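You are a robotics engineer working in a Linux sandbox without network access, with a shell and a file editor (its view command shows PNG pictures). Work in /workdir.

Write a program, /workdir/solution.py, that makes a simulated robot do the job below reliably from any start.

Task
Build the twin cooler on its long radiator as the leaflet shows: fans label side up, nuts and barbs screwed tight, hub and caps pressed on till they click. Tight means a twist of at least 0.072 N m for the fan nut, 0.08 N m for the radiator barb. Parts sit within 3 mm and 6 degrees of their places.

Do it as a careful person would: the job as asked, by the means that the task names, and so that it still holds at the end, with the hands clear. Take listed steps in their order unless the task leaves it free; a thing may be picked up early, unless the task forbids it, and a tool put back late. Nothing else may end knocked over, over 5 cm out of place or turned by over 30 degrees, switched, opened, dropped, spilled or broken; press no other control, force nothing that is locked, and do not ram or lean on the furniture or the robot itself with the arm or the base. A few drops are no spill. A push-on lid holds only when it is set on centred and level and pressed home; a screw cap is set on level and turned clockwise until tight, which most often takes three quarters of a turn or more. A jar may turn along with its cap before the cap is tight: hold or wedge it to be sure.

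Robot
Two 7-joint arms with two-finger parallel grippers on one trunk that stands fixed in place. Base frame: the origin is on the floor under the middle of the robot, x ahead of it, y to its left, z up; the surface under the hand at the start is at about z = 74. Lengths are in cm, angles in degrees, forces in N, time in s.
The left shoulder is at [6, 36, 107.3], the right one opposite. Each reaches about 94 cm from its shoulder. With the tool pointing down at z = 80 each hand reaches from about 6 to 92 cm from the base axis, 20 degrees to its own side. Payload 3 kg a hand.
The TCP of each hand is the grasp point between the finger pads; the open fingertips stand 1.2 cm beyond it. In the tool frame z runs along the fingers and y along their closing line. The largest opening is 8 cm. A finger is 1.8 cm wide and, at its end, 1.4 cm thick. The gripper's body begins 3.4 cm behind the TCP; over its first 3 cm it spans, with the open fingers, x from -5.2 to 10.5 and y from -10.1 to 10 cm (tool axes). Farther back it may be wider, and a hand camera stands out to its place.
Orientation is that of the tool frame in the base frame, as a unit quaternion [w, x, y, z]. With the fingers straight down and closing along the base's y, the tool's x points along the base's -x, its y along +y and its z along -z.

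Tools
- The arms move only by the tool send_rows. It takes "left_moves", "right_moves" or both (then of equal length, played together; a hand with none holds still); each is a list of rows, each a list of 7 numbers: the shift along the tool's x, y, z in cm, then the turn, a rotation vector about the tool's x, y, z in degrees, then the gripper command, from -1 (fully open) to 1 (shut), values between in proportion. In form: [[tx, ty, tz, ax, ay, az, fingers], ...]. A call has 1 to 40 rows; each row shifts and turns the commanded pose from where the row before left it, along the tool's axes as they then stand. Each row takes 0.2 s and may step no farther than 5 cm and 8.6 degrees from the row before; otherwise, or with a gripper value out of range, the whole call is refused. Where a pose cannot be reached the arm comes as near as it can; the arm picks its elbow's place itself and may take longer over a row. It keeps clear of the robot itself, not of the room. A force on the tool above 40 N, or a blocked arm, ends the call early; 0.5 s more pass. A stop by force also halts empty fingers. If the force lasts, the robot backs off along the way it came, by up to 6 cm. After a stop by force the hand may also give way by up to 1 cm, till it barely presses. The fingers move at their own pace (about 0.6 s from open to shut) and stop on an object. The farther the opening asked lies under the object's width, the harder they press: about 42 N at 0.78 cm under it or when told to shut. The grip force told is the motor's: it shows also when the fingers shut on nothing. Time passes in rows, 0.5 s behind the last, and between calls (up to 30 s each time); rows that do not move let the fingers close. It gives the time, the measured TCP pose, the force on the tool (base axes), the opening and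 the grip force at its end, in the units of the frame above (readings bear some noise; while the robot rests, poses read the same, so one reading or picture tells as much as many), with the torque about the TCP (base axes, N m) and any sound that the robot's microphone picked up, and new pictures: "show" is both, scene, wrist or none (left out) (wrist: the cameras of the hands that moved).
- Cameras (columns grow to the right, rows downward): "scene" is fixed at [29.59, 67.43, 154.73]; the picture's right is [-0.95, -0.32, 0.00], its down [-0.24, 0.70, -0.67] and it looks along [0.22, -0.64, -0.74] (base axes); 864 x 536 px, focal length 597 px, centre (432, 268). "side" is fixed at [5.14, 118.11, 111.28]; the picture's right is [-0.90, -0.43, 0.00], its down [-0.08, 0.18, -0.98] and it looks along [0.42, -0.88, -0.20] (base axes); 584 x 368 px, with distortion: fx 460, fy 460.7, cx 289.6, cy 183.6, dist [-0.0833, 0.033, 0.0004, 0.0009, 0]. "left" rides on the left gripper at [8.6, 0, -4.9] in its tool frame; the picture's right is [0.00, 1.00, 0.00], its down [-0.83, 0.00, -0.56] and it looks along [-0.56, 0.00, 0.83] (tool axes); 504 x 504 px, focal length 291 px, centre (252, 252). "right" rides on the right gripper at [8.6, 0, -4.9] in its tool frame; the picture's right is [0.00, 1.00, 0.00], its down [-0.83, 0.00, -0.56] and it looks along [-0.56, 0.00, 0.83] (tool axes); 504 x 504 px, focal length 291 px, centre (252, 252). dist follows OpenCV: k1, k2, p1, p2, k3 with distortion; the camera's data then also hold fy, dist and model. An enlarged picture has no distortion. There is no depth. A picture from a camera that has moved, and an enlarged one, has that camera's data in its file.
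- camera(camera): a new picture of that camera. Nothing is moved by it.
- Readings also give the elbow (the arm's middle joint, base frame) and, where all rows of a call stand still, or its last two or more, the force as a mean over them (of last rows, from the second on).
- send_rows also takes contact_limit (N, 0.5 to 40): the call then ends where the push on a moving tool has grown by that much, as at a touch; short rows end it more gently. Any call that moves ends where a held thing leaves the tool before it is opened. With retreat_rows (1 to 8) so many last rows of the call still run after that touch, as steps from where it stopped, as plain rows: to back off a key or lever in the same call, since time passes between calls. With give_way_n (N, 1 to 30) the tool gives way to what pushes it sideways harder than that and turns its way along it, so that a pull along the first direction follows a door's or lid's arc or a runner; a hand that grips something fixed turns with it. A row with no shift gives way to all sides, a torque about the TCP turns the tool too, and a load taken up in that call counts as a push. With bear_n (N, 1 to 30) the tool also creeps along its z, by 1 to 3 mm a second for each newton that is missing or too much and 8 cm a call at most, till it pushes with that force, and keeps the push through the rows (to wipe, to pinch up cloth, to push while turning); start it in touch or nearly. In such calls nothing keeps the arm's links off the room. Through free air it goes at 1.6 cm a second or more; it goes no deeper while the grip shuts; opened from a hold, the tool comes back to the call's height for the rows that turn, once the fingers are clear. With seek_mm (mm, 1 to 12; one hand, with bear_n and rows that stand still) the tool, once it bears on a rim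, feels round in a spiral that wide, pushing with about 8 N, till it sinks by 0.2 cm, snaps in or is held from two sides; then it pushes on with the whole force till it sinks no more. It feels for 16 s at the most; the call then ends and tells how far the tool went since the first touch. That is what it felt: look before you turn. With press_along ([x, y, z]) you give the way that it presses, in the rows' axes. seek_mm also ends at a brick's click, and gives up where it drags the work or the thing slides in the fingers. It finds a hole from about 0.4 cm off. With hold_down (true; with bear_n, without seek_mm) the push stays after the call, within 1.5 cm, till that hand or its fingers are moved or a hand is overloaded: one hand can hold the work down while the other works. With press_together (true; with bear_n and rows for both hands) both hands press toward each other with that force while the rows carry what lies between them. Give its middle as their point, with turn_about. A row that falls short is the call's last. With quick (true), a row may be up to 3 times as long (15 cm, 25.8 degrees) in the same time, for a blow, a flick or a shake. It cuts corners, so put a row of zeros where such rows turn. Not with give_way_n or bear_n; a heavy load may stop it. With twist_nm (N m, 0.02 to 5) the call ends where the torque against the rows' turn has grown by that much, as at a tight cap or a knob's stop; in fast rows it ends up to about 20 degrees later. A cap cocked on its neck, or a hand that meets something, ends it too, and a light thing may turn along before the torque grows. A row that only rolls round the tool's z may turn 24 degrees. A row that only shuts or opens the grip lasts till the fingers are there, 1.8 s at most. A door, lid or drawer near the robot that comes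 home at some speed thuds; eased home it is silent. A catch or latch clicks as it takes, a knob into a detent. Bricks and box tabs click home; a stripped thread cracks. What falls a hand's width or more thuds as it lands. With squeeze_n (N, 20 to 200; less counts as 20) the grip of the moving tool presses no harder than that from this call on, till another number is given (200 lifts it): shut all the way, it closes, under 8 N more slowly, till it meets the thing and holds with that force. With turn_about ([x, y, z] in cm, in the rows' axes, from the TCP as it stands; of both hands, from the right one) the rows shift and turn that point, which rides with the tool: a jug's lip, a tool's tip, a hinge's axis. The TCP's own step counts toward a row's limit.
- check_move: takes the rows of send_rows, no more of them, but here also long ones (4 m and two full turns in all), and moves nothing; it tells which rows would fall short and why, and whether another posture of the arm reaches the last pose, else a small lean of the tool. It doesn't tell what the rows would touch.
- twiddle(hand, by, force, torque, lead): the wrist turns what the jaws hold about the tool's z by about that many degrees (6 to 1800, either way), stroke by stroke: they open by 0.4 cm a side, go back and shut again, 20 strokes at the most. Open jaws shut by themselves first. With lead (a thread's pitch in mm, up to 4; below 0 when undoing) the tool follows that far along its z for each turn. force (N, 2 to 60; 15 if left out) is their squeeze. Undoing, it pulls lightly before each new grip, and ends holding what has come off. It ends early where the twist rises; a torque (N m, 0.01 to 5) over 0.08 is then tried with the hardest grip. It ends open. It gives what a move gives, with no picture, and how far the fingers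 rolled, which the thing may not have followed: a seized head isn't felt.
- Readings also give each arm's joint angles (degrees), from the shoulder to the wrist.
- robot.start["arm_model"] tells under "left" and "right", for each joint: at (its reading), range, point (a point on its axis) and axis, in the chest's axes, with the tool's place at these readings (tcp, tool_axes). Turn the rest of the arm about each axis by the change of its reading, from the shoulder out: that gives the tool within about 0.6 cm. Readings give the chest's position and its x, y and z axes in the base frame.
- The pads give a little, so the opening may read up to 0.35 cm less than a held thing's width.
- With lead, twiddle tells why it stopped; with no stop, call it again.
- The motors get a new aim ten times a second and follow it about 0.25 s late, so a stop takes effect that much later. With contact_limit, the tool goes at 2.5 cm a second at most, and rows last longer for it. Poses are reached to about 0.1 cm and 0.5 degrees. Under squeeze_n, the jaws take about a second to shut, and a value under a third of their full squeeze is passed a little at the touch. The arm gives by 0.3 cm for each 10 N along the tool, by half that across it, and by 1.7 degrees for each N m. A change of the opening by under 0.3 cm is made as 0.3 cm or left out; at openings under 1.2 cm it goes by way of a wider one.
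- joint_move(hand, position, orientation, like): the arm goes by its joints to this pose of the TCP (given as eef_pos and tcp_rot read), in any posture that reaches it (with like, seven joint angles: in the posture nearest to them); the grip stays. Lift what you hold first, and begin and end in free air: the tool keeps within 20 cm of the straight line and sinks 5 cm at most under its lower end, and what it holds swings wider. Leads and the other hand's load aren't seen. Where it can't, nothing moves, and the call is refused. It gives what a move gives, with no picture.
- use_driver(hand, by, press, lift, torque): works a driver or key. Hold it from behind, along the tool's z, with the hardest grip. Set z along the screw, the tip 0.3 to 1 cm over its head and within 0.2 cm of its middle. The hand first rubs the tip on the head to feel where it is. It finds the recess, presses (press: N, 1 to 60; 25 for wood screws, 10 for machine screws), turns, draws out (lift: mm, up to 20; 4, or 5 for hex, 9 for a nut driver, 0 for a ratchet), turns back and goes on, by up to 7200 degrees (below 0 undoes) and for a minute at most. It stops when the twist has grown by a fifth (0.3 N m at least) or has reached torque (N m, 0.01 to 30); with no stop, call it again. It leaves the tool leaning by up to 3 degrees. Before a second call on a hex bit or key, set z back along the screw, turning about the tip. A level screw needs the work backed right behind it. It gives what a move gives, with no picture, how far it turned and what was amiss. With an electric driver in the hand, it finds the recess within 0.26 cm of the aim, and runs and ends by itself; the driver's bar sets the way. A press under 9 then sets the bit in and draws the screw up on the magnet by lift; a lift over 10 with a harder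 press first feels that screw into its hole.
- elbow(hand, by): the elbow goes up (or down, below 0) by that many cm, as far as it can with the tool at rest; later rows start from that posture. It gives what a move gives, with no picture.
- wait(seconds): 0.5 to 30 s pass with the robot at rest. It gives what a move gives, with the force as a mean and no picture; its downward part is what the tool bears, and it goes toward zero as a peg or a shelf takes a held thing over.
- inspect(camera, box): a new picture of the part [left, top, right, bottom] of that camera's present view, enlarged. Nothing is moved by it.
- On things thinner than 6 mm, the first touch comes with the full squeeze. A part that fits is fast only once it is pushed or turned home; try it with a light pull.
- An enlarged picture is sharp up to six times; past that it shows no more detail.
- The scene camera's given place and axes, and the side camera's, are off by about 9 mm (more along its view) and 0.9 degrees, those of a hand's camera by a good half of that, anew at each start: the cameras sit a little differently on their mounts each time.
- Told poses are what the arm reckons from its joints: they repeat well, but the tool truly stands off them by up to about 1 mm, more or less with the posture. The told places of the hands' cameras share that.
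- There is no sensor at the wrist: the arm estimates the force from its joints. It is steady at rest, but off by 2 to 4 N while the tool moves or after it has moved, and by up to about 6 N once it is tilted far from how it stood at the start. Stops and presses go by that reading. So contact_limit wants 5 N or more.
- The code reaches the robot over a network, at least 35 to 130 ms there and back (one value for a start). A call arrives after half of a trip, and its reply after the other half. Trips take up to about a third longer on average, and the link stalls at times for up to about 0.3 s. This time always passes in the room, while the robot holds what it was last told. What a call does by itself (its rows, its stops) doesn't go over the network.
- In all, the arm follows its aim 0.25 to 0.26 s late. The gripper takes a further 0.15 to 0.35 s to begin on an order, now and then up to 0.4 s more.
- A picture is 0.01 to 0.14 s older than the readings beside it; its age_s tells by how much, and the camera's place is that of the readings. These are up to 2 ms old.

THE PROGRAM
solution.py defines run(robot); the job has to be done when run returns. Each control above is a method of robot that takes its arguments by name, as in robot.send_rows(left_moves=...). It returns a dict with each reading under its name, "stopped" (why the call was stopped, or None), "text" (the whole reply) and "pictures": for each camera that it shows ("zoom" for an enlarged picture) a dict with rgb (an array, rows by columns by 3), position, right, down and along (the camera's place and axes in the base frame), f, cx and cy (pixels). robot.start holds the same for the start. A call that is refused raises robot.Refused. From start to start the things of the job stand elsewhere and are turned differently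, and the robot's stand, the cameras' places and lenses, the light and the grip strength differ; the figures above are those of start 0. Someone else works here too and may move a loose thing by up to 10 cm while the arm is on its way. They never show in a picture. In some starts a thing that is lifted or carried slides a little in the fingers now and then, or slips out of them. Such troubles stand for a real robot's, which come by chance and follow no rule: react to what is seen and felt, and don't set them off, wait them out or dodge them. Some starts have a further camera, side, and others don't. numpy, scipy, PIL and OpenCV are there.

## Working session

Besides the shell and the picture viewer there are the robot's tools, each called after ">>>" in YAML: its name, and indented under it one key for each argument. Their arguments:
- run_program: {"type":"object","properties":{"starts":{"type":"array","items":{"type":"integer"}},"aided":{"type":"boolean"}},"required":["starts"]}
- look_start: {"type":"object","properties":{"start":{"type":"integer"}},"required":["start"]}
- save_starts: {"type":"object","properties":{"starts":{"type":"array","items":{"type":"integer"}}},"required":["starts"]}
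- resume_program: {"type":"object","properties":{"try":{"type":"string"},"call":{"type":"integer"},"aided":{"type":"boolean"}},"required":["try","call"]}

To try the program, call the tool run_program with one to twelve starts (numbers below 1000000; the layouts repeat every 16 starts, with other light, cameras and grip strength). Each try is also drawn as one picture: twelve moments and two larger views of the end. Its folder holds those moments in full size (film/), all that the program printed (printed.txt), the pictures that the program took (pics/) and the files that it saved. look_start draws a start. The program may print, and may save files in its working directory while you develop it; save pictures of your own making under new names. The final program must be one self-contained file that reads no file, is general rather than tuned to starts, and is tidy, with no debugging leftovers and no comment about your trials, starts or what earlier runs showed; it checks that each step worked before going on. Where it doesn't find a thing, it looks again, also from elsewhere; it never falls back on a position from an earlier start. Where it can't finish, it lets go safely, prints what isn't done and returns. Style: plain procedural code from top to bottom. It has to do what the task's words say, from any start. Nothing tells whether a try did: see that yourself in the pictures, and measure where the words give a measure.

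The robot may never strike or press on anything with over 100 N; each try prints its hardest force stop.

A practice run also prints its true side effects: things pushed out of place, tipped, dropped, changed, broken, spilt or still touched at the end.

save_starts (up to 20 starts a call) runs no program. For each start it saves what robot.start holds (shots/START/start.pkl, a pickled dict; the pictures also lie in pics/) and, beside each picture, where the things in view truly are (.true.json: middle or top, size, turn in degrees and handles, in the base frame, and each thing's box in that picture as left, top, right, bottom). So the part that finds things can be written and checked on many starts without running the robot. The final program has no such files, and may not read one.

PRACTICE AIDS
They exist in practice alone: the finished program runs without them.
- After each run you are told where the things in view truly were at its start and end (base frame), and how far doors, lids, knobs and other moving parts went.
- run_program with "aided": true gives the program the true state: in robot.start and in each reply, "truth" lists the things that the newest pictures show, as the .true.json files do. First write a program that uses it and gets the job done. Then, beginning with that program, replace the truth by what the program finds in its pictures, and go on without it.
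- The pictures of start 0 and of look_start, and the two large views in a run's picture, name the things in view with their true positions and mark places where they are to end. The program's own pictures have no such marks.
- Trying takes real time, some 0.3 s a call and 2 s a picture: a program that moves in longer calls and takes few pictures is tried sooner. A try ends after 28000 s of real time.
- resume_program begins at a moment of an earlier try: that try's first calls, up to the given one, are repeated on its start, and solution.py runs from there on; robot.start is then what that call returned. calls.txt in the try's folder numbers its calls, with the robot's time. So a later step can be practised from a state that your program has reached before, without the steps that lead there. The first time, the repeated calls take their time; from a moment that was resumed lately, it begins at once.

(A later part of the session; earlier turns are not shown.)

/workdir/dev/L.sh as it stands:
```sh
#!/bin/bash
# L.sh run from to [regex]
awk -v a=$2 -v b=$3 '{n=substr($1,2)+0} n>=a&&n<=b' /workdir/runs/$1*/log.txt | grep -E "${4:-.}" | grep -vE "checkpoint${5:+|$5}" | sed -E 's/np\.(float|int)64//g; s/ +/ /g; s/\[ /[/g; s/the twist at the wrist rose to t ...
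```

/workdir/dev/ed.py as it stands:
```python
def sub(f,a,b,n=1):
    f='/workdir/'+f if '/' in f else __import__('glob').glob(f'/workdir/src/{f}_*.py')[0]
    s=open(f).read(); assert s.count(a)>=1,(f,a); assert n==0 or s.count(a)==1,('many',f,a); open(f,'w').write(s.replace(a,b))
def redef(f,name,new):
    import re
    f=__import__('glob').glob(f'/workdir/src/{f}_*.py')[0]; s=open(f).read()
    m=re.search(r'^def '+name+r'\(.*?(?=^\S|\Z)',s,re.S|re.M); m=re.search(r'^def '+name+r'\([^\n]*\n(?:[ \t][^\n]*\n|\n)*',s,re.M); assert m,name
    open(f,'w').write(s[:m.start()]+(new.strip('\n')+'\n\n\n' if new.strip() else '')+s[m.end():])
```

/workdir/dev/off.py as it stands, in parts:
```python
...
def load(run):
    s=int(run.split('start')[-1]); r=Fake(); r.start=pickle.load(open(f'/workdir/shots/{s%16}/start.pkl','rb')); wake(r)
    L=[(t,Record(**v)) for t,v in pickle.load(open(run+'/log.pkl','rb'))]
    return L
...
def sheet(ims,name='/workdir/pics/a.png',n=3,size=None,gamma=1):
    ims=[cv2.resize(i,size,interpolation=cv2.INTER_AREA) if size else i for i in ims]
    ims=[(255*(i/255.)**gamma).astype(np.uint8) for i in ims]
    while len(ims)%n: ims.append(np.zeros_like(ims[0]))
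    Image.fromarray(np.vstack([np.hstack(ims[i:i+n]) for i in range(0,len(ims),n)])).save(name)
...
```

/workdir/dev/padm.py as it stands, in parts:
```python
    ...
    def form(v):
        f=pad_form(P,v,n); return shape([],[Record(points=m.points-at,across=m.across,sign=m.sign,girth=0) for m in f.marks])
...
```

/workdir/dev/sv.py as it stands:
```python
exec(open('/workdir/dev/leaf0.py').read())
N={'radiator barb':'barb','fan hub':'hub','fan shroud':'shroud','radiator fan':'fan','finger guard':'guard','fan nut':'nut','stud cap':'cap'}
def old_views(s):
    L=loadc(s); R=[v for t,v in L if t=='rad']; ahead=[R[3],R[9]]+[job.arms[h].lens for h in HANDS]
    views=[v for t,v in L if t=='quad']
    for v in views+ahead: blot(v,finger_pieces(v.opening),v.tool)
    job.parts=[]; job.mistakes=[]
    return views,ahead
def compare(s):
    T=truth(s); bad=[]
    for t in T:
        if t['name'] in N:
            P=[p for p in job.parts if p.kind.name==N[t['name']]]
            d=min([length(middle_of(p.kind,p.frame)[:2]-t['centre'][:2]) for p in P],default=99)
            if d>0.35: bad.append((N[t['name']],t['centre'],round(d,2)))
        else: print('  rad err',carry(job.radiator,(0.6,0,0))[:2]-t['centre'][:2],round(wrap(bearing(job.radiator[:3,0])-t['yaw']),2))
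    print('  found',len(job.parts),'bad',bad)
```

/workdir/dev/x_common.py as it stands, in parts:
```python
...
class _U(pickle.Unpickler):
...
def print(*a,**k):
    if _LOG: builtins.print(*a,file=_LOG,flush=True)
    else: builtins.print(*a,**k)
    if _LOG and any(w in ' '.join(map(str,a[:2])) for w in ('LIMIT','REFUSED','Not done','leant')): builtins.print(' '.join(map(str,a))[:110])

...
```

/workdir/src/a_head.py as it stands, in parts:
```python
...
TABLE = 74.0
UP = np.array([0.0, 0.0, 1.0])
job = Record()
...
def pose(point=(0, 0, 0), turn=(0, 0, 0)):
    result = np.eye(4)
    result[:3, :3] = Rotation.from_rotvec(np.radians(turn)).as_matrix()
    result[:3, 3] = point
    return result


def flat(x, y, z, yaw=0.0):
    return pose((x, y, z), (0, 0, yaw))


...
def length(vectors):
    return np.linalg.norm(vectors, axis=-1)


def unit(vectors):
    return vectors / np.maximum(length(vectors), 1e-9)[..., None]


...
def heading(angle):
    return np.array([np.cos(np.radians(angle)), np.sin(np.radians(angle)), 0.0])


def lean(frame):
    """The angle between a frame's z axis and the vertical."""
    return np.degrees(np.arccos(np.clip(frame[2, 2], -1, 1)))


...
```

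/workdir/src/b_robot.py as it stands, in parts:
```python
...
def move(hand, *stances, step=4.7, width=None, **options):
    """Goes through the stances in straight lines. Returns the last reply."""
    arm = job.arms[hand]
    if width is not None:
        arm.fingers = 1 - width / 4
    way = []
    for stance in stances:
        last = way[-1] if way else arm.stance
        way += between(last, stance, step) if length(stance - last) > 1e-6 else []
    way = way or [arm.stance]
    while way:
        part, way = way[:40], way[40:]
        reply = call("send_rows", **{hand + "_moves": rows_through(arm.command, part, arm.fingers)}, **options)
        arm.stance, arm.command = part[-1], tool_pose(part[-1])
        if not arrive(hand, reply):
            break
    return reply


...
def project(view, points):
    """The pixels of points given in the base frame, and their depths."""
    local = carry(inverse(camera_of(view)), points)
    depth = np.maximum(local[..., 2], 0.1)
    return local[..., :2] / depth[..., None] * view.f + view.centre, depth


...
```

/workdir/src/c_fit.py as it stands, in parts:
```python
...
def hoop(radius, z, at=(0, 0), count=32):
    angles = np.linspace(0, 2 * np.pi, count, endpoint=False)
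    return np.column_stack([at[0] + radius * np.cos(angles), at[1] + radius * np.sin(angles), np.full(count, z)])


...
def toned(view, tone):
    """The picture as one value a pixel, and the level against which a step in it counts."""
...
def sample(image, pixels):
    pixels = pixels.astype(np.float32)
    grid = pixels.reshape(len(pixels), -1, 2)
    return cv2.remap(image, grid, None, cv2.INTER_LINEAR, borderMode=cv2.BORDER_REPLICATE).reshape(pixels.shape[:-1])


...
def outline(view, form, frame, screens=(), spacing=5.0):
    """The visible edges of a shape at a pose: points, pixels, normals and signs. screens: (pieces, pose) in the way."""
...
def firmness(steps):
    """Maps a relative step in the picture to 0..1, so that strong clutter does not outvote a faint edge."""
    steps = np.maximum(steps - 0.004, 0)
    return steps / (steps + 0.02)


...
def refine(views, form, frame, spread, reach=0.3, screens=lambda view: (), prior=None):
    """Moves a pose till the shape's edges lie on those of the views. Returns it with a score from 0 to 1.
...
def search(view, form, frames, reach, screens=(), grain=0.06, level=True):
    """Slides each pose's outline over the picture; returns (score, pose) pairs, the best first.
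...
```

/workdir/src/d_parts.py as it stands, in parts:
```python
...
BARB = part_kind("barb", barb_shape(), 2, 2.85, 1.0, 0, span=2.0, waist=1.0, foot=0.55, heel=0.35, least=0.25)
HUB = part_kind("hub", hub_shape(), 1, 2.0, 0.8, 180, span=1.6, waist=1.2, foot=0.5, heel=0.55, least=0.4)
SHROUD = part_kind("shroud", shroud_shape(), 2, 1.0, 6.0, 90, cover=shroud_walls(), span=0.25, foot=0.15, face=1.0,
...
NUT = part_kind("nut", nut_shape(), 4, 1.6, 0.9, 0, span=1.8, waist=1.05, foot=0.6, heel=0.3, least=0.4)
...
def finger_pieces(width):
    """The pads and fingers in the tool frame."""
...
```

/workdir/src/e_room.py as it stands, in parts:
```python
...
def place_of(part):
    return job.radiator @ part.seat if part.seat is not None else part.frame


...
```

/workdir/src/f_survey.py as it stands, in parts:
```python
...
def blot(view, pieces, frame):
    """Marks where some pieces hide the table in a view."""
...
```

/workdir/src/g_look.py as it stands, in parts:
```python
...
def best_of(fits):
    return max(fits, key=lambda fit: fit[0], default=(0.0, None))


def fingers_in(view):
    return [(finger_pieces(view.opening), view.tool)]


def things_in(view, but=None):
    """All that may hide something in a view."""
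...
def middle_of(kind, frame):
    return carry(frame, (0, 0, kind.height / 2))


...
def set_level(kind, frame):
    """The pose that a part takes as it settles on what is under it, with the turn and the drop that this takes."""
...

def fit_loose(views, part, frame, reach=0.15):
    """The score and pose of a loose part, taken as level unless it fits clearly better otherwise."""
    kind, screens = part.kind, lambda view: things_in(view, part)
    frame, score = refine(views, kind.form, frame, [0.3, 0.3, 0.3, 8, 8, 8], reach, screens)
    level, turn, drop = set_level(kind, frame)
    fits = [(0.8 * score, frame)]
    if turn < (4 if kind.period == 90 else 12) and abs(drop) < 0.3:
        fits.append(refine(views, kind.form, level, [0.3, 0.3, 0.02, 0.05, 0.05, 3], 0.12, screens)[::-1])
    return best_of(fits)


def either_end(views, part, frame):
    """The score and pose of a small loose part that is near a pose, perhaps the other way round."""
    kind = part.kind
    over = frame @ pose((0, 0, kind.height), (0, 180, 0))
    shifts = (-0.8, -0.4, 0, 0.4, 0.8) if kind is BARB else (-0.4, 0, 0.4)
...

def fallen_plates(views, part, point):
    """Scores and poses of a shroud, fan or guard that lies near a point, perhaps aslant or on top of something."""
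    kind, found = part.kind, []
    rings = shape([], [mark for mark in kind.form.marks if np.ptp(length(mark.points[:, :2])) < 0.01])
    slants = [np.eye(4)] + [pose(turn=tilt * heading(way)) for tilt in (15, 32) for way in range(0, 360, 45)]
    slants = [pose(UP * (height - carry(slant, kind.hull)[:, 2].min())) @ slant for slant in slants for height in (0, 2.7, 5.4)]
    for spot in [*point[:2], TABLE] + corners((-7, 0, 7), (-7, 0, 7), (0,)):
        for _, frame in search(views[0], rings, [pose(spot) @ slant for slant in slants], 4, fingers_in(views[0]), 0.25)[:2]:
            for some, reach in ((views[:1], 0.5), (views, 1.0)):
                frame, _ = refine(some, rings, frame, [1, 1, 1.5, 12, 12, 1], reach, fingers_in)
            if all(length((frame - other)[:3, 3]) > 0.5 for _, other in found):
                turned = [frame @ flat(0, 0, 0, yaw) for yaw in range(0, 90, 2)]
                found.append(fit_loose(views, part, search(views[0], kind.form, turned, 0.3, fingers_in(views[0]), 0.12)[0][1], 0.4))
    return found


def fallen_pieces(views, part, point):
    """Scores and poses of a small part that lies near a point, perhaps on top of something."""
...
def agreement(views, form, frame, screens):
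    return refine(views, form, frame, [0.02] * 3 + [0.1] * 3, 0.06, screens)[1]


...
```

View /workdir/runs/023_start118/film.png

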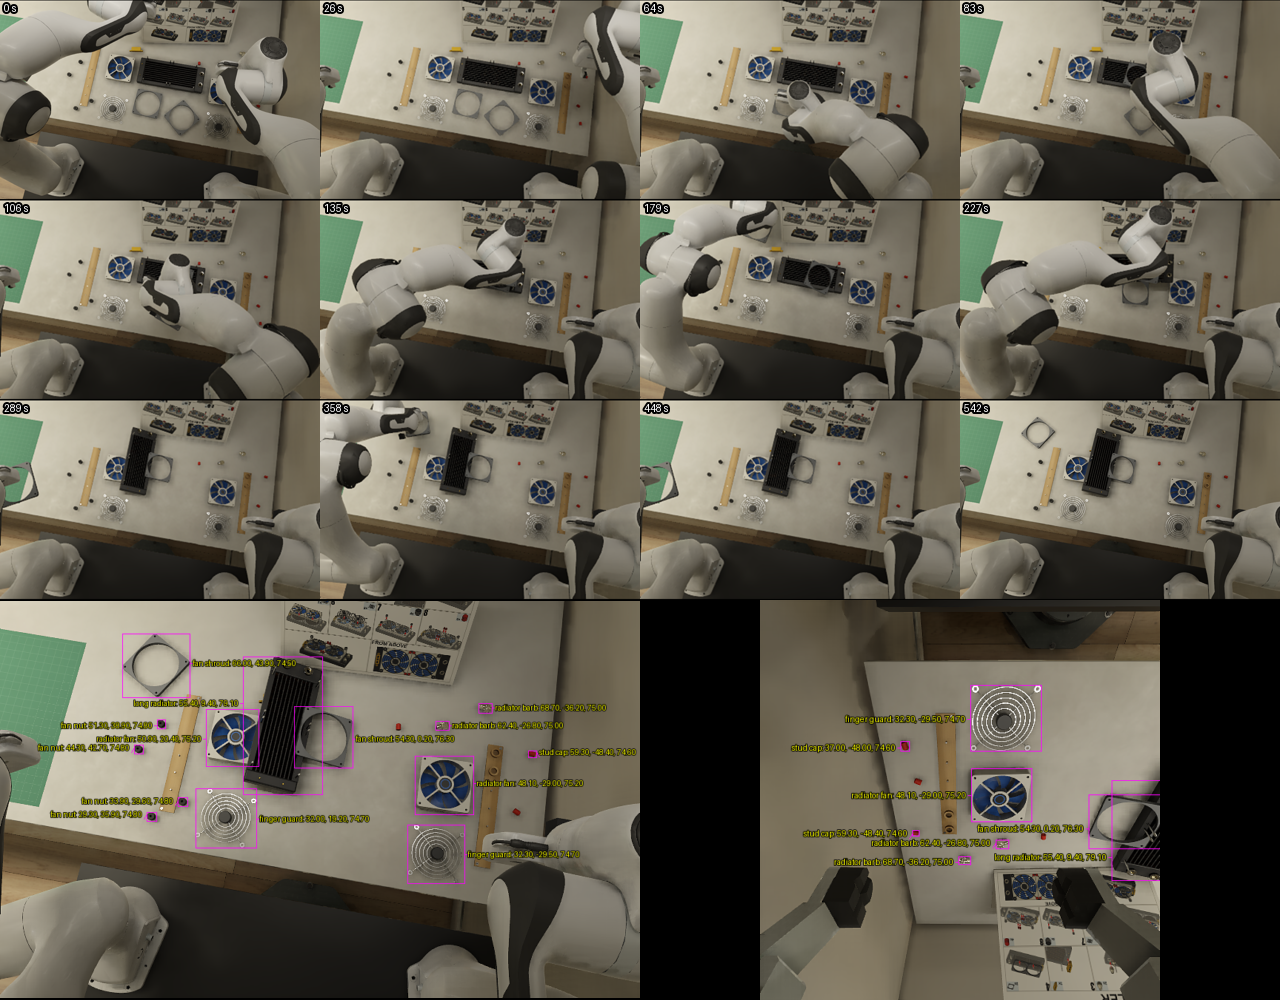

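```bash
cd /workdir && cat >> dev/rm.py <<'E'
def near_of(f):
    part,point,V,J=_U(open(f,'rb')).load(); vars(job).update(J)
    V=[Record(**{**v,'rgb':cv2.imdecode(v['rgb'],1),'held':None}) for v in V]
    for v in V: blot(v,finger_pieces(v.opening),v.tool)
    T=[np.array(t[0]) for t in getattr(job,'truth',[])]
    known=[middle_of(p.kind,place_of(p)) for p in job.parts if p is not part and place_of(p) is not None]
    T=[t for t in T if all(length(t-k)>1 for k in known)]
    return part,point,V,(min(T,key=lambda t:length(t-point)) if T else None)
E
python3 - <<'E'
exec(open('/workdir/dev/rm.py').read())
ims=[]
for f in ['112/near_0229','120/near_0233','122/near_0265','115/near_0317']:
    part,point,V,t=near_of(glob.glob('runs/023_start'+f+'*')[0]); print(f,t,[v.f for v in V])
    for v in V[:3]:
        u,w=project(v,t)[0].astype(int); im=np.pad(v.rgb,((90,90),(90,90),(0,0)))[w:w+180,u:u+180]; ims.append(cv2.resize(im,(330,330),interpolation=cv2.INTER_CUBIC))
sheet(ims,n=3,gamma=0.7)
E
```

```text
112/near_0229 [ 62.9 -10.1  81.6] [291.1, 291.1, 291.1]
120/near_0233 [48.4 -1.5 78.3] [291.1, 291.1, 291.1]
122/near_0265 [50.3  3.9 78.2] [291.1, 291.1, 291.1]
115/near_0317 [ 58.2 -23.   75.8] [591.5, 591.5, 591.5]
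```

View /workdir/pics/a.png

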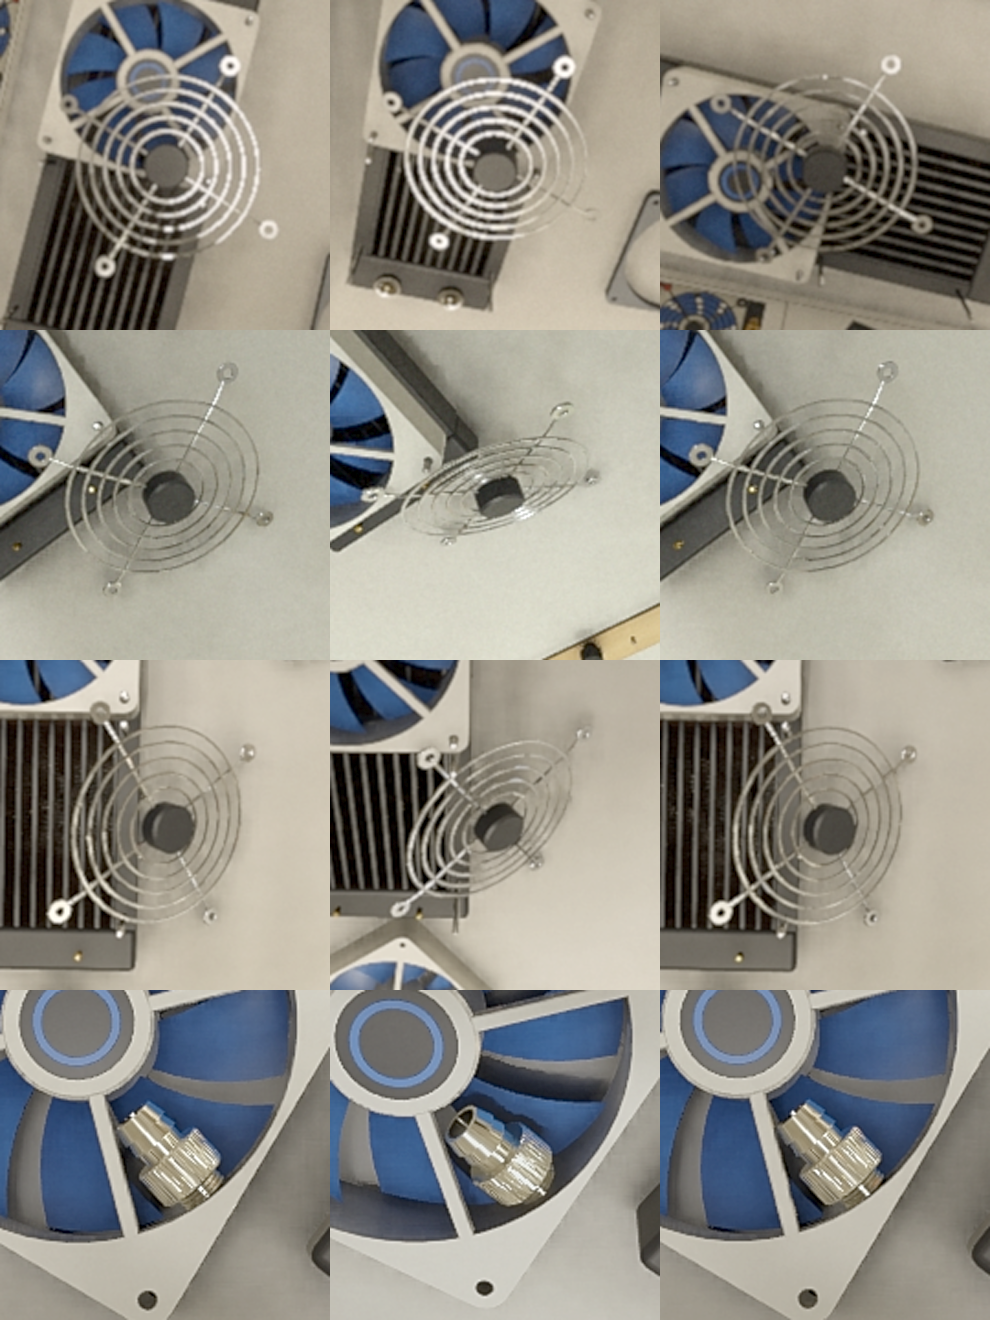

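```bash
cd /workdir && cat > /tmp/g.py <<'E'
exec(open('/workdir/dev/rm.py').read())
def grain(view, blur):
    light = np.log(cv2.GaussianBlur(view.rgb.astype(np.float32).mean(2), (0, 0), view.f / 480) + 15)
    down, right = np.gradient(light * view.f / 290)
    size = np.hypot(down, right) + 1e-6
    layers = np.dstack([right ** 2 - down ** 2, 2 * right * down, size ** 2]) * (firmness(0.5*size) * view.free / size ** 2)[..., None]
    layers = cv2.GaussianBlur(layers, (0, 0), blur * view.f / 34)
    return layers[..., :2] / (layers[..., 2:] + 0.06)
def ring_scores(views, rings, guesses, blur):
    """guesses: rows of x y z tiltx tilty"""
    turns = Rotation.from_rotvec(np.pad(guesses[:, 3:], ((0, 0), (0, 1))), degrees=True).as_matrix().astype(np.float32)
    points = np.vstack([hoop(r, z, count=int(3*r+6)) for r, z in rings]).astype(np.float32)
    along = unit(np.cross(points, UP)).astype(np.float32)
    total = 0
    for view in views:
        g = np.pad(grain(view, blur),((1,1),(1,1),(0,0))); out=[]
        for some in np.array_split(np.arange(len(guesses)), len(guesses) // 5000 + 1):
            a, b = (project(view, p @ turns[some].transpose(0, 2, 1) + guesses[some, None, :3])[0] for p in (points, points + 0.1 * along))
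            u, v = unit(b - a).transpose(2, 0, 1)
            out.append((sample(g[..., 0], a+1) * (v * v - u * u) - sample(g[..., 1], a+1) * 2 * u * v).mean(1))
        total = total + np.concatenate(out)
    return total / len(views)
RINGS={'shroud':[(5.7,1.0)],'guard':[(r,0.4) for r in (2.2,3.055,3.91,4.765,5.615)],'fan':[(5.685,2.5),(1.995,2.45),(1.3,2.5)]}
def cands(views,kind,point):
    dice=np.random.default_rng(0); rings=RINGS[kind.name]
    G=dice.uniform((-12,-12,0,-42,-42),(12,12,7.5,42,42),(60000,5)); G[::3,3:]*=0.4
    tilt=np.radians(length(G[:,3:])); G[:,2]=np.maximum(G[:,2]*1.0, 5.5*np.sin(tilt)); G[:,:3]+=[*point[:2],TABLE]
    sc=ring_scores(views,rings,G,0.7); seeds=[]
    while len(seeds)<14:
        seeds.append(G[sc.argmax()]); sc[length((G-seeds[-1])*[1,1,0.5,0.05,0.05])<2.5]=-9
    seeds=np.array(seeds)
    for blur in (0.7,0.6,0.5,0.4,0.3,0.25,0.2):
        G=seeds[:,None]+dice.normal(0,1,(300,5))*np.linspace(0,1,300)[:,None]**0.3*blur*[1,1,1.5,14,14]
        sc=ring_scores(views,rings,G.reshape(-1,5),blur).reshape(len(seeds),-1); seeds=G[np.arange(len(G)),sc.argmax(1)]
    sc=sc.max(1); out=[]
    for i in np.argsort(-sc):
        if all(length(seeds[i,:3]-o[:3])>1 for _,o in out): out.append((sc[i],seeds[i]))
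    return out
if __name__=='__main__':
  for f in sorted(glob.glob('runs/023_start1[12][02468]/near_*')):
    part,point,V,t=near_of(f)
    if t is None or length((t-point)[:2])>12: continue
    t0=time.time(); C=cands(V,part.kind,point)
    print(f[13:-4],part.kind.name,round(time.time()-t0),[(round(float(s),2),round(float(length(middle_of(part.kind,pose(g[:3],(*g[3:],0)))-t)),1),int(length(g[3:]))) for s,g in C[:5]])
E
python3 /tmp/g.py
```

```text
t112/near_0084 shroud 1 [(0.76, 0.6, 12), (0.62, 18.0, 71), (0.59, 11.0, 69), (0.58, 15.9, 72), (0.56, 13.2, 66)]
t112/near_0157 fan 2 [(0.75, 0.0, 17), (0.58, 17.2, 74), (0.52, 15.5, 62), (0.49, 20.1, 63), (0.34, 4.2, 22)]
t112/near_0229 guard 3 [(0.64, 12.3, 78), (0.61, 10.2, 79), (0.58, 0.2, 0), (0.35, 9.6, 51), (0.29, 8.6, 44)]
t112/near_0247 guard 3 [(0.65, 0.3, 2), (0.43, 4.2, 20)]
t112/near_0276 guard 3 [(0.61, 15.6, 53), (0.57, 0.6, 1)]
t114/near_0084 shroud 1 [(0.76, 0.1, 2), (0.67, 9.9, 77), (0.67, 8.9, 79), (0.66, 10.4, 80), (0.65, 6.7, 78)]
t114/near_0160 fan 2 [(0.73, 0.1, 28), (0.7, 16.7, 63), (0.7, 18.5, 63), (0.69, 14.5, 63), (0.69, 15.9, 62)]
t114/near_0239 guard 3 [(0.58, 0.1, 36), (0.42, 17.2, 37), (0.39, 1.3, 44), (0.39, 16.6, 11), (0.39, 9.4, 50)]
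t118/near_0085 shroud 1 [(0.72, 0.2, 18), (0.67, 9.9, 88), (0.67, 17.2, 35), (0.65, 5.0, 90), (0.64, 17.5, 62)]
t120/near_0083 shroud 1 [(0.72, 0.1, 20), (0.67, 20.6, 4), (0.59, 14.8, 82), (0.58, 14.7, 97), (0.57, 18.6, 4)]
t120/near_0155 fan 2 [(0.73, 0.2, 19), (0.72, 4.9, 76), (0.61, 14.1, 88), (0.58, 11.5, 80), (0.48, 11.9, 76)]
t120/near_0233 guard 3 [(0.48, 0.2, 34), (0.42, 12.2, 62), (0.39, 3.2, 47), (0.35, 10.0, 65), (0.35, 13.8, 46)]
t120/near_0272 guard 3 [(0.65, 14.4, 66), (0.64, 13.2, 67), (0.63, 13.2, 67), (0.59, 17.7, 67), (0.56, 9.2, 31)]
t120/near_0282 guard 3 [(0.61, 0.1, 30), (0.51, 9.4, 14), (0.5, 1.5, 26), (0.49, 11.8, 55), (0.33, 13.6, 42)]
t120/near_0294 guard 3 [(0.59, 23.4, 88), (0.5, 9.4, 14), (0.48, 0.2, 30), (0.47, 11.1, 60), (0.45, 10.0, 58)]
t122/near_0085 shroud 1 [(0.76, 0.2, 19), (0.74, 17.6, 10), (0.68, 5.2, 88), (0.66, 15.2, 63), (0.65, 12.7, 76)]
t122/near_0160 fan 2 [(0.71, 0.3, 20), (0.67, 13.4, 95), (0.65, 12.5, 93), (0.65, 13.5, 82), (0.6, 9.2, 87)]
t122/near_0265 guard 3 [(0.77, 11.6, 72), (0.77, 9.9, 74), (0.57, 0.2, 34), (0.42, 18.4, 30), (0.41, 19.4, 27)]
```

```bash
cd /workdir && python3 - <<'E'
exec(open('/workdir/dev/ed.py').read())
sub('b',"arm.fingers = 1 - width / 4","arm.fingers = 1 - min(width, 8) / 4")
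sub('d',"span=1.6, waist=1.2, foot=0.5, heel=0.55","span=1.6, waist=1.2, foot=0.5, heel=0.78")
redef('g','fallen_plates','''
def edge_grain(view, blur):
    """Which way the edges run round each pixel: the cosine and sine of twice their normal's angle, times their firmness."""
    light = np.log(cv2.GaussianBlur(view.rgb.astype(np.float32).mean(2), (0, 0), view.f / 480) + 15)
    down, right = np.gradient(light * view.f / 290)
    size = np.hypot(down, right) + 1e-6
    layers = np.dstack([right ** 2 - down ** 2, 2 * right * down, size ** 2])
    layers = cv2.GaussianBlur(layers * (firmness(size / 2) * view.free / size ** 2)[..., None], (0, 0), blur * view.f / 34)
    return [np.pad(layers[..., layer] / (layers[..., 2] + 0.06), 1) for layer in (0, 1)]


def ring_scores(views, kind, guesses, blur):
    """How well the edges in some views run along a part's rings, at rows of x, y, z and its turns about x and y."""
    rings = {(length(mark.points[0, :2]), mark.points[0, 2]) for mark in kind.form.marks if np.ptp(length(mark.points[:, :2])) < 0.01}
    points = np.vstack([hoop(radius, z, count=int(3 * radius + 3)) for radius, z in rings])
    turns = Rotation.from_rotvec(np.pad(guesses[:, 3:], ((0, 0), (0, 1))), degrees=True).as_matrix().transpose(0, 2, 1)
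    scores = np.zeros(len(guesses))
    for view in views:
        cosine, sine = edge_grain(view, blur)
        for some in np.array_split(np.arange(len(guesses)), len(guesses) // 4000 + 1):
            here, onward = (project(view, spots @ turns[some] + guesses[some, None, :3])[0] + 1
                            for spots in (points, points + 0.02 * np.cross(points, UP)))
            u, v = unit(onward - here).transpose(2, 0, 1)
            scores[some] += (sample(cosine, here) * (v * v - u * u) - sample(sine, here) * 2 * u * v).mean(1)
    sunk = TABLE + 5.5 * np.sin(np.radians(length(guesses[:, 3:]))) - guesses[:, 2]
    return scores / len(views) - (length(guesses[:, 3:]) / 80) ** 4 - np.maximum(0, sunk - 0.5) / 5


def fallen_plates(views, part, point):
    """Scores and poses of a shroud, fan or guard that lies near a point, perhaps aslant or on top of something."""
    kind, dice, seeds, found = part.kind, np.random.default_rng(0), [], []
    guesses = dice.uniform((-13, -13, -1, -42, -42), (13, 13, 7.5, 42, 42), (80000, 5))
    guesses[::3, 3:] *= 0.3
    guesses[:, 2] = np.maximum(guesses[:, 2], 5.5 * np.sin(np.radians(length(guesses[:, 3:]))))
    guesses[:, :3] += [*point[:2], TABLE]
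    scores = ring_scores(views, kind, guesses, 0.7)
    for _ in range(20):
        seeds.append(guesses[scores.argmax()])
        scores[length((guesses - seeds[-1]) * [1, 1, 0.5, 0.05, 0.05]) < 2.5] = -np.inf
    for blur in (0.7, 0.6, 0.5, 0.4, 0.3, 0.25, 0.2):
        guesses = np.array(seeds)[:, None] + dice.normal(0, blur, (300, 5)) * dice.random((300, 1)) ** 0.3 * [1, 1, 1.5, 14, 14]
        scores = ring_scores(views, kind, guesses.reshape(-1, 5), blur).reshape(len(seeds), -1)
        seeds = guesses[np.arange(len(seeds)), scores.argmax(1)]
    for score, seed in sorted(zip(scores.max(1), seeds), key=lambda pair: -pair[0]):
        if len(found) < 6 and all(length(seed[:3] - other[:3, 3]) > 1 for _, other in found):
            turned = [pose(seed[:3], (*seed[3:], 0)) @ flat(0, 0, 0, yaw) for yaw in range(0, 90, 2)]
            rough = [frame for view in views for _, frame in search(view, kind.form, turned, 0.2, fingers_in(view), 0.1)[:1]]
            fit, frame = best_of(fit_loose(views, part, frame, 0.3) for frame in rough)
            found += [(2 * fit * score, frame)] if rough else []
    return found
''')
redef('g','fit_loose','''
def fit_loose(views, part, frame, reach=0.15):
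    """The score and pose of a loose part, taken as level unless it fits clearly better otherwise.

    A pose at which most of the part would be hidden scores less."""
    kind, screens = part.kind, lambda view: things_in(view, part)
    frame, score = refine(views, kind.form, frame, [0.3, 0.3, 0.3, 8, 8, 8], reach, screens)
    level, turn, drop = set_level(kind, frame)
    fits = [(0.8 * score, frame)]
    if turn < (4 if kind.period == 90 else 12) and abs(drop) < 0.3:
        fits.append(refine(views, kind.form, level, [0.3, 0.3, 0.02, 0.05, 0.05, 3], 0.12, screens)[::-1])
    score, frame = best_of(fits)
    shown, whole = (sum(len(outline(view, kind.form, frame, cover(view), 10).points) for view in views) for cover in (screens, fingers_in))
    return score * min(1, 1.3 * shown / max(whole, 1)), frame
''')
E
cat > /tmp/g2.py <<'E'
exec(open('/workdir/dev/rm.py').read())
for f in sorted(glob.glob('runs/023_start1*/near_*'))+sorted(glob.glob('runs/02[4-9]*/near_*')):
    if not any(a in f for a in sys.argv[2:] or ['']): continue
    part,point,V,t=near_of(f); k=part.kind
    if (k.period==90)!=(sys.argv[1]=='p') or t is None: continue
    t0=time.time(); C=sorted((fallen_plates if k.period==90 else fallen_pieces)(V,part,point),key=lambda c:-c[0])
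    print(f[13:-4],k.name,round(length((t-point)[:2])),round(time.time()-t0),[(round(float(s),2),round(float(length(middle_of(k,g)-t)),1),int(lean(g))) for s,g in C[:4]],flush=True)
E
(python3 /tmp/g2.py p > /tmp/o1.txt 2>&1 & python3 /tmp/g2.py s > /tmp/o2.txt 2>&1; wait); cat /tmp/o1.txt /tmp/o2.txt
```

```text
t112/near_0084 shroud 0 5 [(0.95, 19.4, 0), (0.78, 0.3, 13), (0.26, 18.3, 6), (0.25, 16.2, 43)]
t112/near_0157 fan 1 7 [(0.83, 0.0, 19), (0.1, 18.5, 52), (0.09, 5.1, 22), (0.09, 15.8, 47)]
t112/near_0229 guard 0 9 [(0.38, 0.3, 4), (0.12, 10.1, 26), (0.11, 11.1, 24), (0.08, 9.4, 34)]
t112/near_0247 guard 9 10 [(0.48, 0.2, 0), (0.07, 18.9, 34), (0.05, 18.7, 27), (0.05, 19.7, 19)]
t112/near_0276 guard 0 8 [(0.32, 0.5, 4), (0.21, 2.2, 18), (0.17, 15.5, 49), (0.09, 14.3, 40)]
t114/near_0084 shroud 0 4 [(0.76, 0.1, 1), (0.24, 20.3, 9), (0.15, 18.2, 16), (0.15, 18.6, 31)]
t114/near_0160 fan 0 6 [(0.67, 0.2, 28), (0.23, 15.9, 0), (0.1, 15.1, 53), (0.1, 12.6, 54)]
t114/near_0239 guard 4 10 [(0.37, 0.1, 37), (0.26, 0.6, 30), (0.11, 16.5, 7), (0.11, 15.9, 10)]
t118/near_0085 shroud 0 4 [(1.01, 18.3, 0), (0.87, 18.3, 0), (0.85, 0.1, 18), (0.84, 18.3, 0)]
t120/near_0083 shroud 0 4 [(0.84, 0.3, 22), (0.81, 20.4, 0), (0.72, 20.4, 0), (0.47, 18.1, 0)]
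t120/near_0155 fan 1 7 [(0.94, 0.2, 22), (0.19, 9.7, 0), (0.12, 9.1, 45), (0.12, 10.0, 47)]
t120/near_0233 guard 1 10 [(0.28, 0.1, 35), (0.09, 14.8, 41), (0.08, 17.8, 42), (0.07, 15.9, 41)]
t120/near_0272 guard 0 9 [(0.38, 9.2, 30), (0.22, 0.2, 14), (0.1, 11.5, 45), (0.08, 12.5, 45)]
t120/near_0282 guard 0 8 [(0.45, 0.1, 30), (0.33, 9.4, 14), (0.28, 1.9, 27), (0.07, 14.5, 31)]
t120/near_0294 guard 9 9 [(0.29, 9.3, 15), (0.26, 0.1, 30), (0.16, 23.2, 45), (0.16, 22.6, 45)]
t120/near_0305 guard 12 9 [(0.28, 0.2, 29), (0.26, 9.4, 14), (0.12, 26.0, 7), (0.11, 25.1, 11)]
t120/near_0316 guard 20 9 [(0.15, 25.7, 49), (0.12, 30.5, 41), (0.12, 29.2, 40), (0.1, 26.4, 40)]
t120/near_0326 guard 24 9 [(0.11, 37.4, 44), (0.11, 34.8, 44), (0.11, 38.6, 44), (0.11, 31.4, 44)]
t122/near_0085 shroud 1 4 [(0.95, 18.7, 0), (0.87, 0.1, 22), (0.28, 17.2, 14), (0.16, 11.7, 36)]
t122/near_0160 fan 4 6 [(0.75, 0.2, 22), (0.2, 12.1, 0), (0.09, 11.6, 37), (0.09, 12.2, 33)]
t122/near_0265 guard 1 9 [(0.36, 0.2, 34), (0.11, 11.3, 51), (0.08, 19.7, 7), (0.07, 19.3, 6)]
t113/near_0089 hub 7 7 [(0.63, 0.1, 90), (0.63, 0.1, 90), (0.43, 0.1, 90), (0.43, 0.1, 90)]
t113/near_0283 nut 10 8 [(0.61, 0.1, 90), (0.35, 13.4, 169), (0.25, 9.8, 90), (0.25, 18.9, 87)]
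t113/near_0434 cap 0 1 [(0.61, 0.2, 177)]
t115/near_0195 cap 0 1 [(0.69, 0.1, 90)]
t115/near_0317 barb 2 10 [(0.36, 12.9, 90), (0.3, 7.2, 0), (0.29, 1.7, 90), (0.29, 10.5, 179)]
t115/near_0335 barb 13 9 [(0.36, 4.1, 90), (0.34, 1.8, 89), (0.34, 4.1, 90), (0.32, 12.7, 83)]
t115/near_0347 barb 4 10 [(0.31, 9.9, 89), (0.3, 9.5, 89), (0.27, 1.7, 89), (0.27, 2.6, 179)]
t117/near_0118 hub 0 3 [(0.84, 0.1, 0), (0.46, 0.6, 179), (0.45, 0.5, 0)]
t117/near_0222 nut 0 5 [(0.56, 0.0, 0), (0.3, 12.1, 90), (0.3, 11.1, 82), (0.29, 12.2, 89)]
t117/near_0276 cap 9 2 [(0.59, 12.6, 89), (0.48, 0.1, 89)]
t117/near_0370 cap 0 1 [(0.6, 0.1, 177)]
t119/near_0206 barb 8 9 [(0.68, 21.1, 90), (0.45, 10.8, 89), (0.36, 13.8, 170), (0.29, 5.4, 89)]
t119/near_0223 barb 11 9 [(0.62, 14.0, 167), (0.51, 0.0, 90), (0.49, 16.6, 86), (0.26, 9.8, 90)]
t121/near_0118 hub 7 7 [(0.62, 0.2, 88), (0.62, 0.2, 88), (0.48, 0.2, 88), (0.44, 0.6, 91)]
t121/near_0264 nut 0 7 [(0.53, 15.6, 90), (0.52, 14.4, 89), (0.36, 11.2, 90), (0.33, 6.9, 93)]
```

```bash
cd /workdir && cat > /tmp/g3.py <<'E'
exec(open('/workdir/dev/rm.py').read())
def chance(views,part,frame):
    scr=lambda v:things_in(v,part); m=middle_of(part.kind,frame)
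    return np.mean([agreement(views,part.kind.form,pose(m+0.35*heading(w),UP*t)@pose(-m)@frame,scr) for w,t in zip(range(0,360,60),(15,-15)*3)])
def crisp(views,part,frame):
    out=[]
    for v in views:
        e=outline(v,part.kind.form,frame,things_in(v,part),3)
        if len(e.points)<8: continue
        val,base=toned(v,part.kind.form.tone); dv,du=np.gradient(val); k=v.f/e.depths.mean()/20
        best=0
        for o in (-1,0,1):
            px=(e.pixels+o*k*e.normals)[None]; a,b,l=sample(du,px)[0],sample(dv,px)[0],sample(base,px)[0]
            st=a*e.normals[:,0]+b*e.normals[:,1]; st=np.where(e.signs==0,abs(st),st*e.signs)-2*abs(a*e.normals[:,1]-b*e.normals[:,0])
            best=np.maximum(best,firmness(st/l))
        out.append(best.mean())
    return np.mean(out)
for f in sorted(glob.glob('runs/023_start1*/near_*')):
    part,point,V,t=near_of(f); k=part.kind
    if k not in (BARB,NUT): continue
    C=sorted(fallen_pieces(V,part,point),key=lambda c:-c[0]); scr=lambda v:things_in(v,part)
    print(f[13:-4],k.name,[(round(float(s),2),round(agreement(V,k.form,g,scr),2),round(float(chance(V,part,g)),2),round(float(crisp(V,part,g)),2),middle_of(k,g).round().astype(int).tolist(),'T' if length(middle_of(k,g)-t)<1 else '') for s,g in C[:4]],flush=True)
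E
python3 /tmp/g3.py; grep -h "study barb" runs/02[23]*/log.txt | awk '{print $4}' | uniq | sort | tr '\n' ' '; for s in 115 119; do dev/L.sh 023_start$s 200 999 'study barb|hover|shut' | uniq | cut -c1-100 | head -24; done
```

```text
t113/near_0283 nut [(0.61, 0.66, 0.19, 0.8, [55, 5, 75], 'T'), (0.35, 0.44, 0.13, 0.64, [66, 12, 77], ''), (0.25, 0.35, 0.17, 0.35, [62, -2, 77], ''), (0.25, 0.43, 0.14, 0.44, [61, -12, 78], '')]
t115/near_0317 barb [(0.36, 0.37, 0.23, 0.49, [51, -13, 77], ''), (0.3, 0.32, 0.22, 0.53, [55, -17, 78], ''), (0.29, 0.3, 0.2, 0.44, [58, -23, 77], ''), (0.29, 0.29, 0.19, 0.49, [51, -16, 78], '')]
t115/near_0335 barb [(0.36, 0.38, 0.26, 0.42, [56, -26, 77], ''), (0.34, 0.36, 0.23, 0.54, [58, -22, 77], ''), (0.34, 0.38, 0.27, 0.42, [56, -26, 77], ''), (0.32, 0.38, 0.24, 0.42, [51, -13, 78], '')]
t115/near_0347 barb [(0.31, 0.31, 0.25, 0.49, [57, -13, 78], ''), (0.3, 0.3, 0.22, 0.47, [56, -14, 78], ''), (0.27, 0.27, 0.21, 0.4, [58, -23, 77], ''), (0.27, 0.26, 0.2, 0.29, [58, -24, 78], '')]
t117/near_0222 nut [(0.56, 0.55, 0.13, 0.83, [58, 4, 75], 'T'), (0.3, 0.3, 0.15, 0.32, [55, 16, 77], ''), (0.3, 0.4, 0.12, 0.37, [62, -6, 78], ''), (0.29, 0.29, 0.16, 0.43, [50, 13, 77], '')]
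t119/near_0206 barb [(0.68, 0.68, 0.31, 0.6, [49, -64, 75], ''), (0.45, 0.53, 0.17, 0.57, [49, -40, 75], ''), (0.36, 0.44, 0.23, 0.67, [68, -55, 75], ''), (0.29, 0.29, 0.19, 0.36, [53, -43, 75], '')]
t119/near_0223 barb [(0.62, 0.69, 0.26, 0.72, [61, -32, 79], ''), (0.51, 0.51, 0.22, 0.52, [59, -45, 75], 'T'), (0.49, 0.56, 0.25, 0.66, [61, -29, 78], ''), (0.26, 0.26, 0.18, 0.36, [50, -41, 75], '')]
t121/near_0264 nut [(0.53, 0.53, 0.21, 0.26, [84, 1, 75], ''), (0.52, 0.59, 0.23, 0.16, [84, -2, 75], ''), (0.36, 0.44, 0.17, 0.45, [74, 3, 77], ''), (0.33, 0.45, 0.16, 0.5, [72, -15, 77], '')]
0.2 0.225 0.276 0.283 0.285 0.287 0.295 0.297 0.303 0.312 0.314 0.326 0.334 0.343 0.346 0.386 0.422 0.428 0.431 0.436 0.443 0.455 0.467 0.472 0.478 0.479 0.481 0.489 0.493 0.502 0.505 0.505 0.507 0.516 0.524 0.529 0.54 0.549 0.553 0.555 0.572 0.577 0.578 0.578 0.579 0.589 0.599 0.608 0.618 0.621 0.623 0.623 0.626 0.628 0.633 0.638 0.651 0.664 0.669 0.677 0.678 [206] hover turn [31.4 -40.34 75.51 150.19 -25. 0. ] 0.83 [-0.05 -0.00 0.07 -0.09 0.09 3.54]
[209] shut 1.08 1.2 [-0.01 0.04 -0.02]
[233] hover fit [64.25 -45.57 75.70 -88.80 -0.02 -0.06] 0.87 [-0.01 -0.01 0.10 -0.01 -0.00 4.79]
[236] shut 1.08 1.2 [0.05 0.00 0.01 ]
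[263] study barb 0.62 [68.11 -44.75 74.98] 90.02
[268] hover turn [68.26 -43.07 75.87 84.78 41. 0. ] 0.65 [-0.00 0.02 0.00 0.00 0.03 -2.63]
[271] shut 1.86 2.0 [0.05 0.01 0.01 ]
[292] study barb 0.46 [67.89 -34.48 74.00] 0.04
[297] hover fit [67.89 -34.48 75.75 168.58 -0.01 -0.04] 0.52 [0.02 0.01 0.02 -0.00 0.02 -3.58]
[300] shut 1.89 2.0 [-0.06 -0.03 -0.03 ]
[323] study barb 0.27 [51.28 -13.16 77.52] 89.99
[326] hover pry [49.39 -12.89 78.38 -110.32 -0.27 0. ] 0.17 [-0.00 0.05 0.00 0.09 0.09 -29.50]
[339] study barb 0.2 [54.27 -25.22 77.48 ] 89.99
[352] study barb 0.31 [57.41 -10.50 77.56] 89.99
[356] hover shift [57.28 -11.49 78.26 -97.84 0. 0. ] 0.25 [-0.02 0.06 -0.04 0.51 0.06 0.89]
[359] shut 0.0 2.0 [-0.00 -0.01 -0.03]
[368] study barb 0.28 [55.78 -11.49 77.59] 90.01
[371] hover turn [57.01 -10.41 78.49 221.40 -31. 0. ] 0.24 [0.03 -0.04 -0.10 -3.13 -0.51 -9.68]
[374] shut 0.0 2.0 [0.08 0.02 0.05]
[383] study barb 0.30 [55.30 -14.17 77.62] 90.01
[386] hover shift [55.41 -13.17 78.32 -72.21 0. 0. ] 0.2 [0.04 0.07 -0.01 0.50 -0.01 6.91]
[389] shut 0.0 2.0 [-0.01 -0.01 0.03]
[396] study barb 0.34 [56.39 -12.37 77.55] 89.99
[399] hover turn [54.82 -12.18 78.44 -6.76 -25. 0. ] 0.21 [-0.04 -0.03 -0.01 -0.39 -0.00 -11.87]
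[214] study barb 0.22 [49.91 -41.93 75.52] 89.99
[227] study barb 0.29 [62.56 -29.12 77.55] 90.01
[230] hover shift [62.51 -30.12 78.25 75.12 0. 0. ] 0.27 [0.00 -0.01 -0.01 1.17 -0.01 0.76]
[233] shut 0.0 2.0 [-0.01 0.04 -0.02]
[241] study barb 0.28 [63.64 -29.26 77.60] 89.98
[245] hover shift [63.65 -30.16 78.45 77.34 15. 0. ] 0.28 [-0.09 -0.10 -0.02 1.36 0.35 13.23]
[248] shut 0.0 2.0 [0.01 0.00 0.07]
[256] study barb 0.28 [66.15 -32.03 77.50] 89.98
[260] hover shift [66.15 -30.83 78.02 89.79 30. 0. ] 0.29 [0.03 -0.03 -0.00 -1.18 -0.63 -3.06]
[269] study barb 0.31 [64.43 -31.03 77.58] 89.98
[273] hover shift [65.43 -31.04 78.28 179.15 0. 0. ] 0.28 [0.01 -0.01 0.01 0.51 0.09 -2.59]
[276] shut 0.0 2.0 [0.04 0.02 0.01]
[284] study barb 0.34 [65.41 -31.27 77.51] 89.99
[287] hover shift [66.51 -31.32 78.36 166.76 -15. 0. ] 0.24 [0.04 0.15 0.04 3.87 0.40 -17.76]
[290] shut 0.0 2.0 [0.00 -0.08 0.09 ]
[299] study barb 0.33 [68.82 -30.91 77.55] 89.96
[303] hover pry [67.54 -32.65 78.27 3.86 7.26 0. ] 0.24 [-0.05 0.00 0.03 -0.82 0.06 -7.74]
[306] shut 2.08 2.06 [0.01 -0.13 0.09]
```

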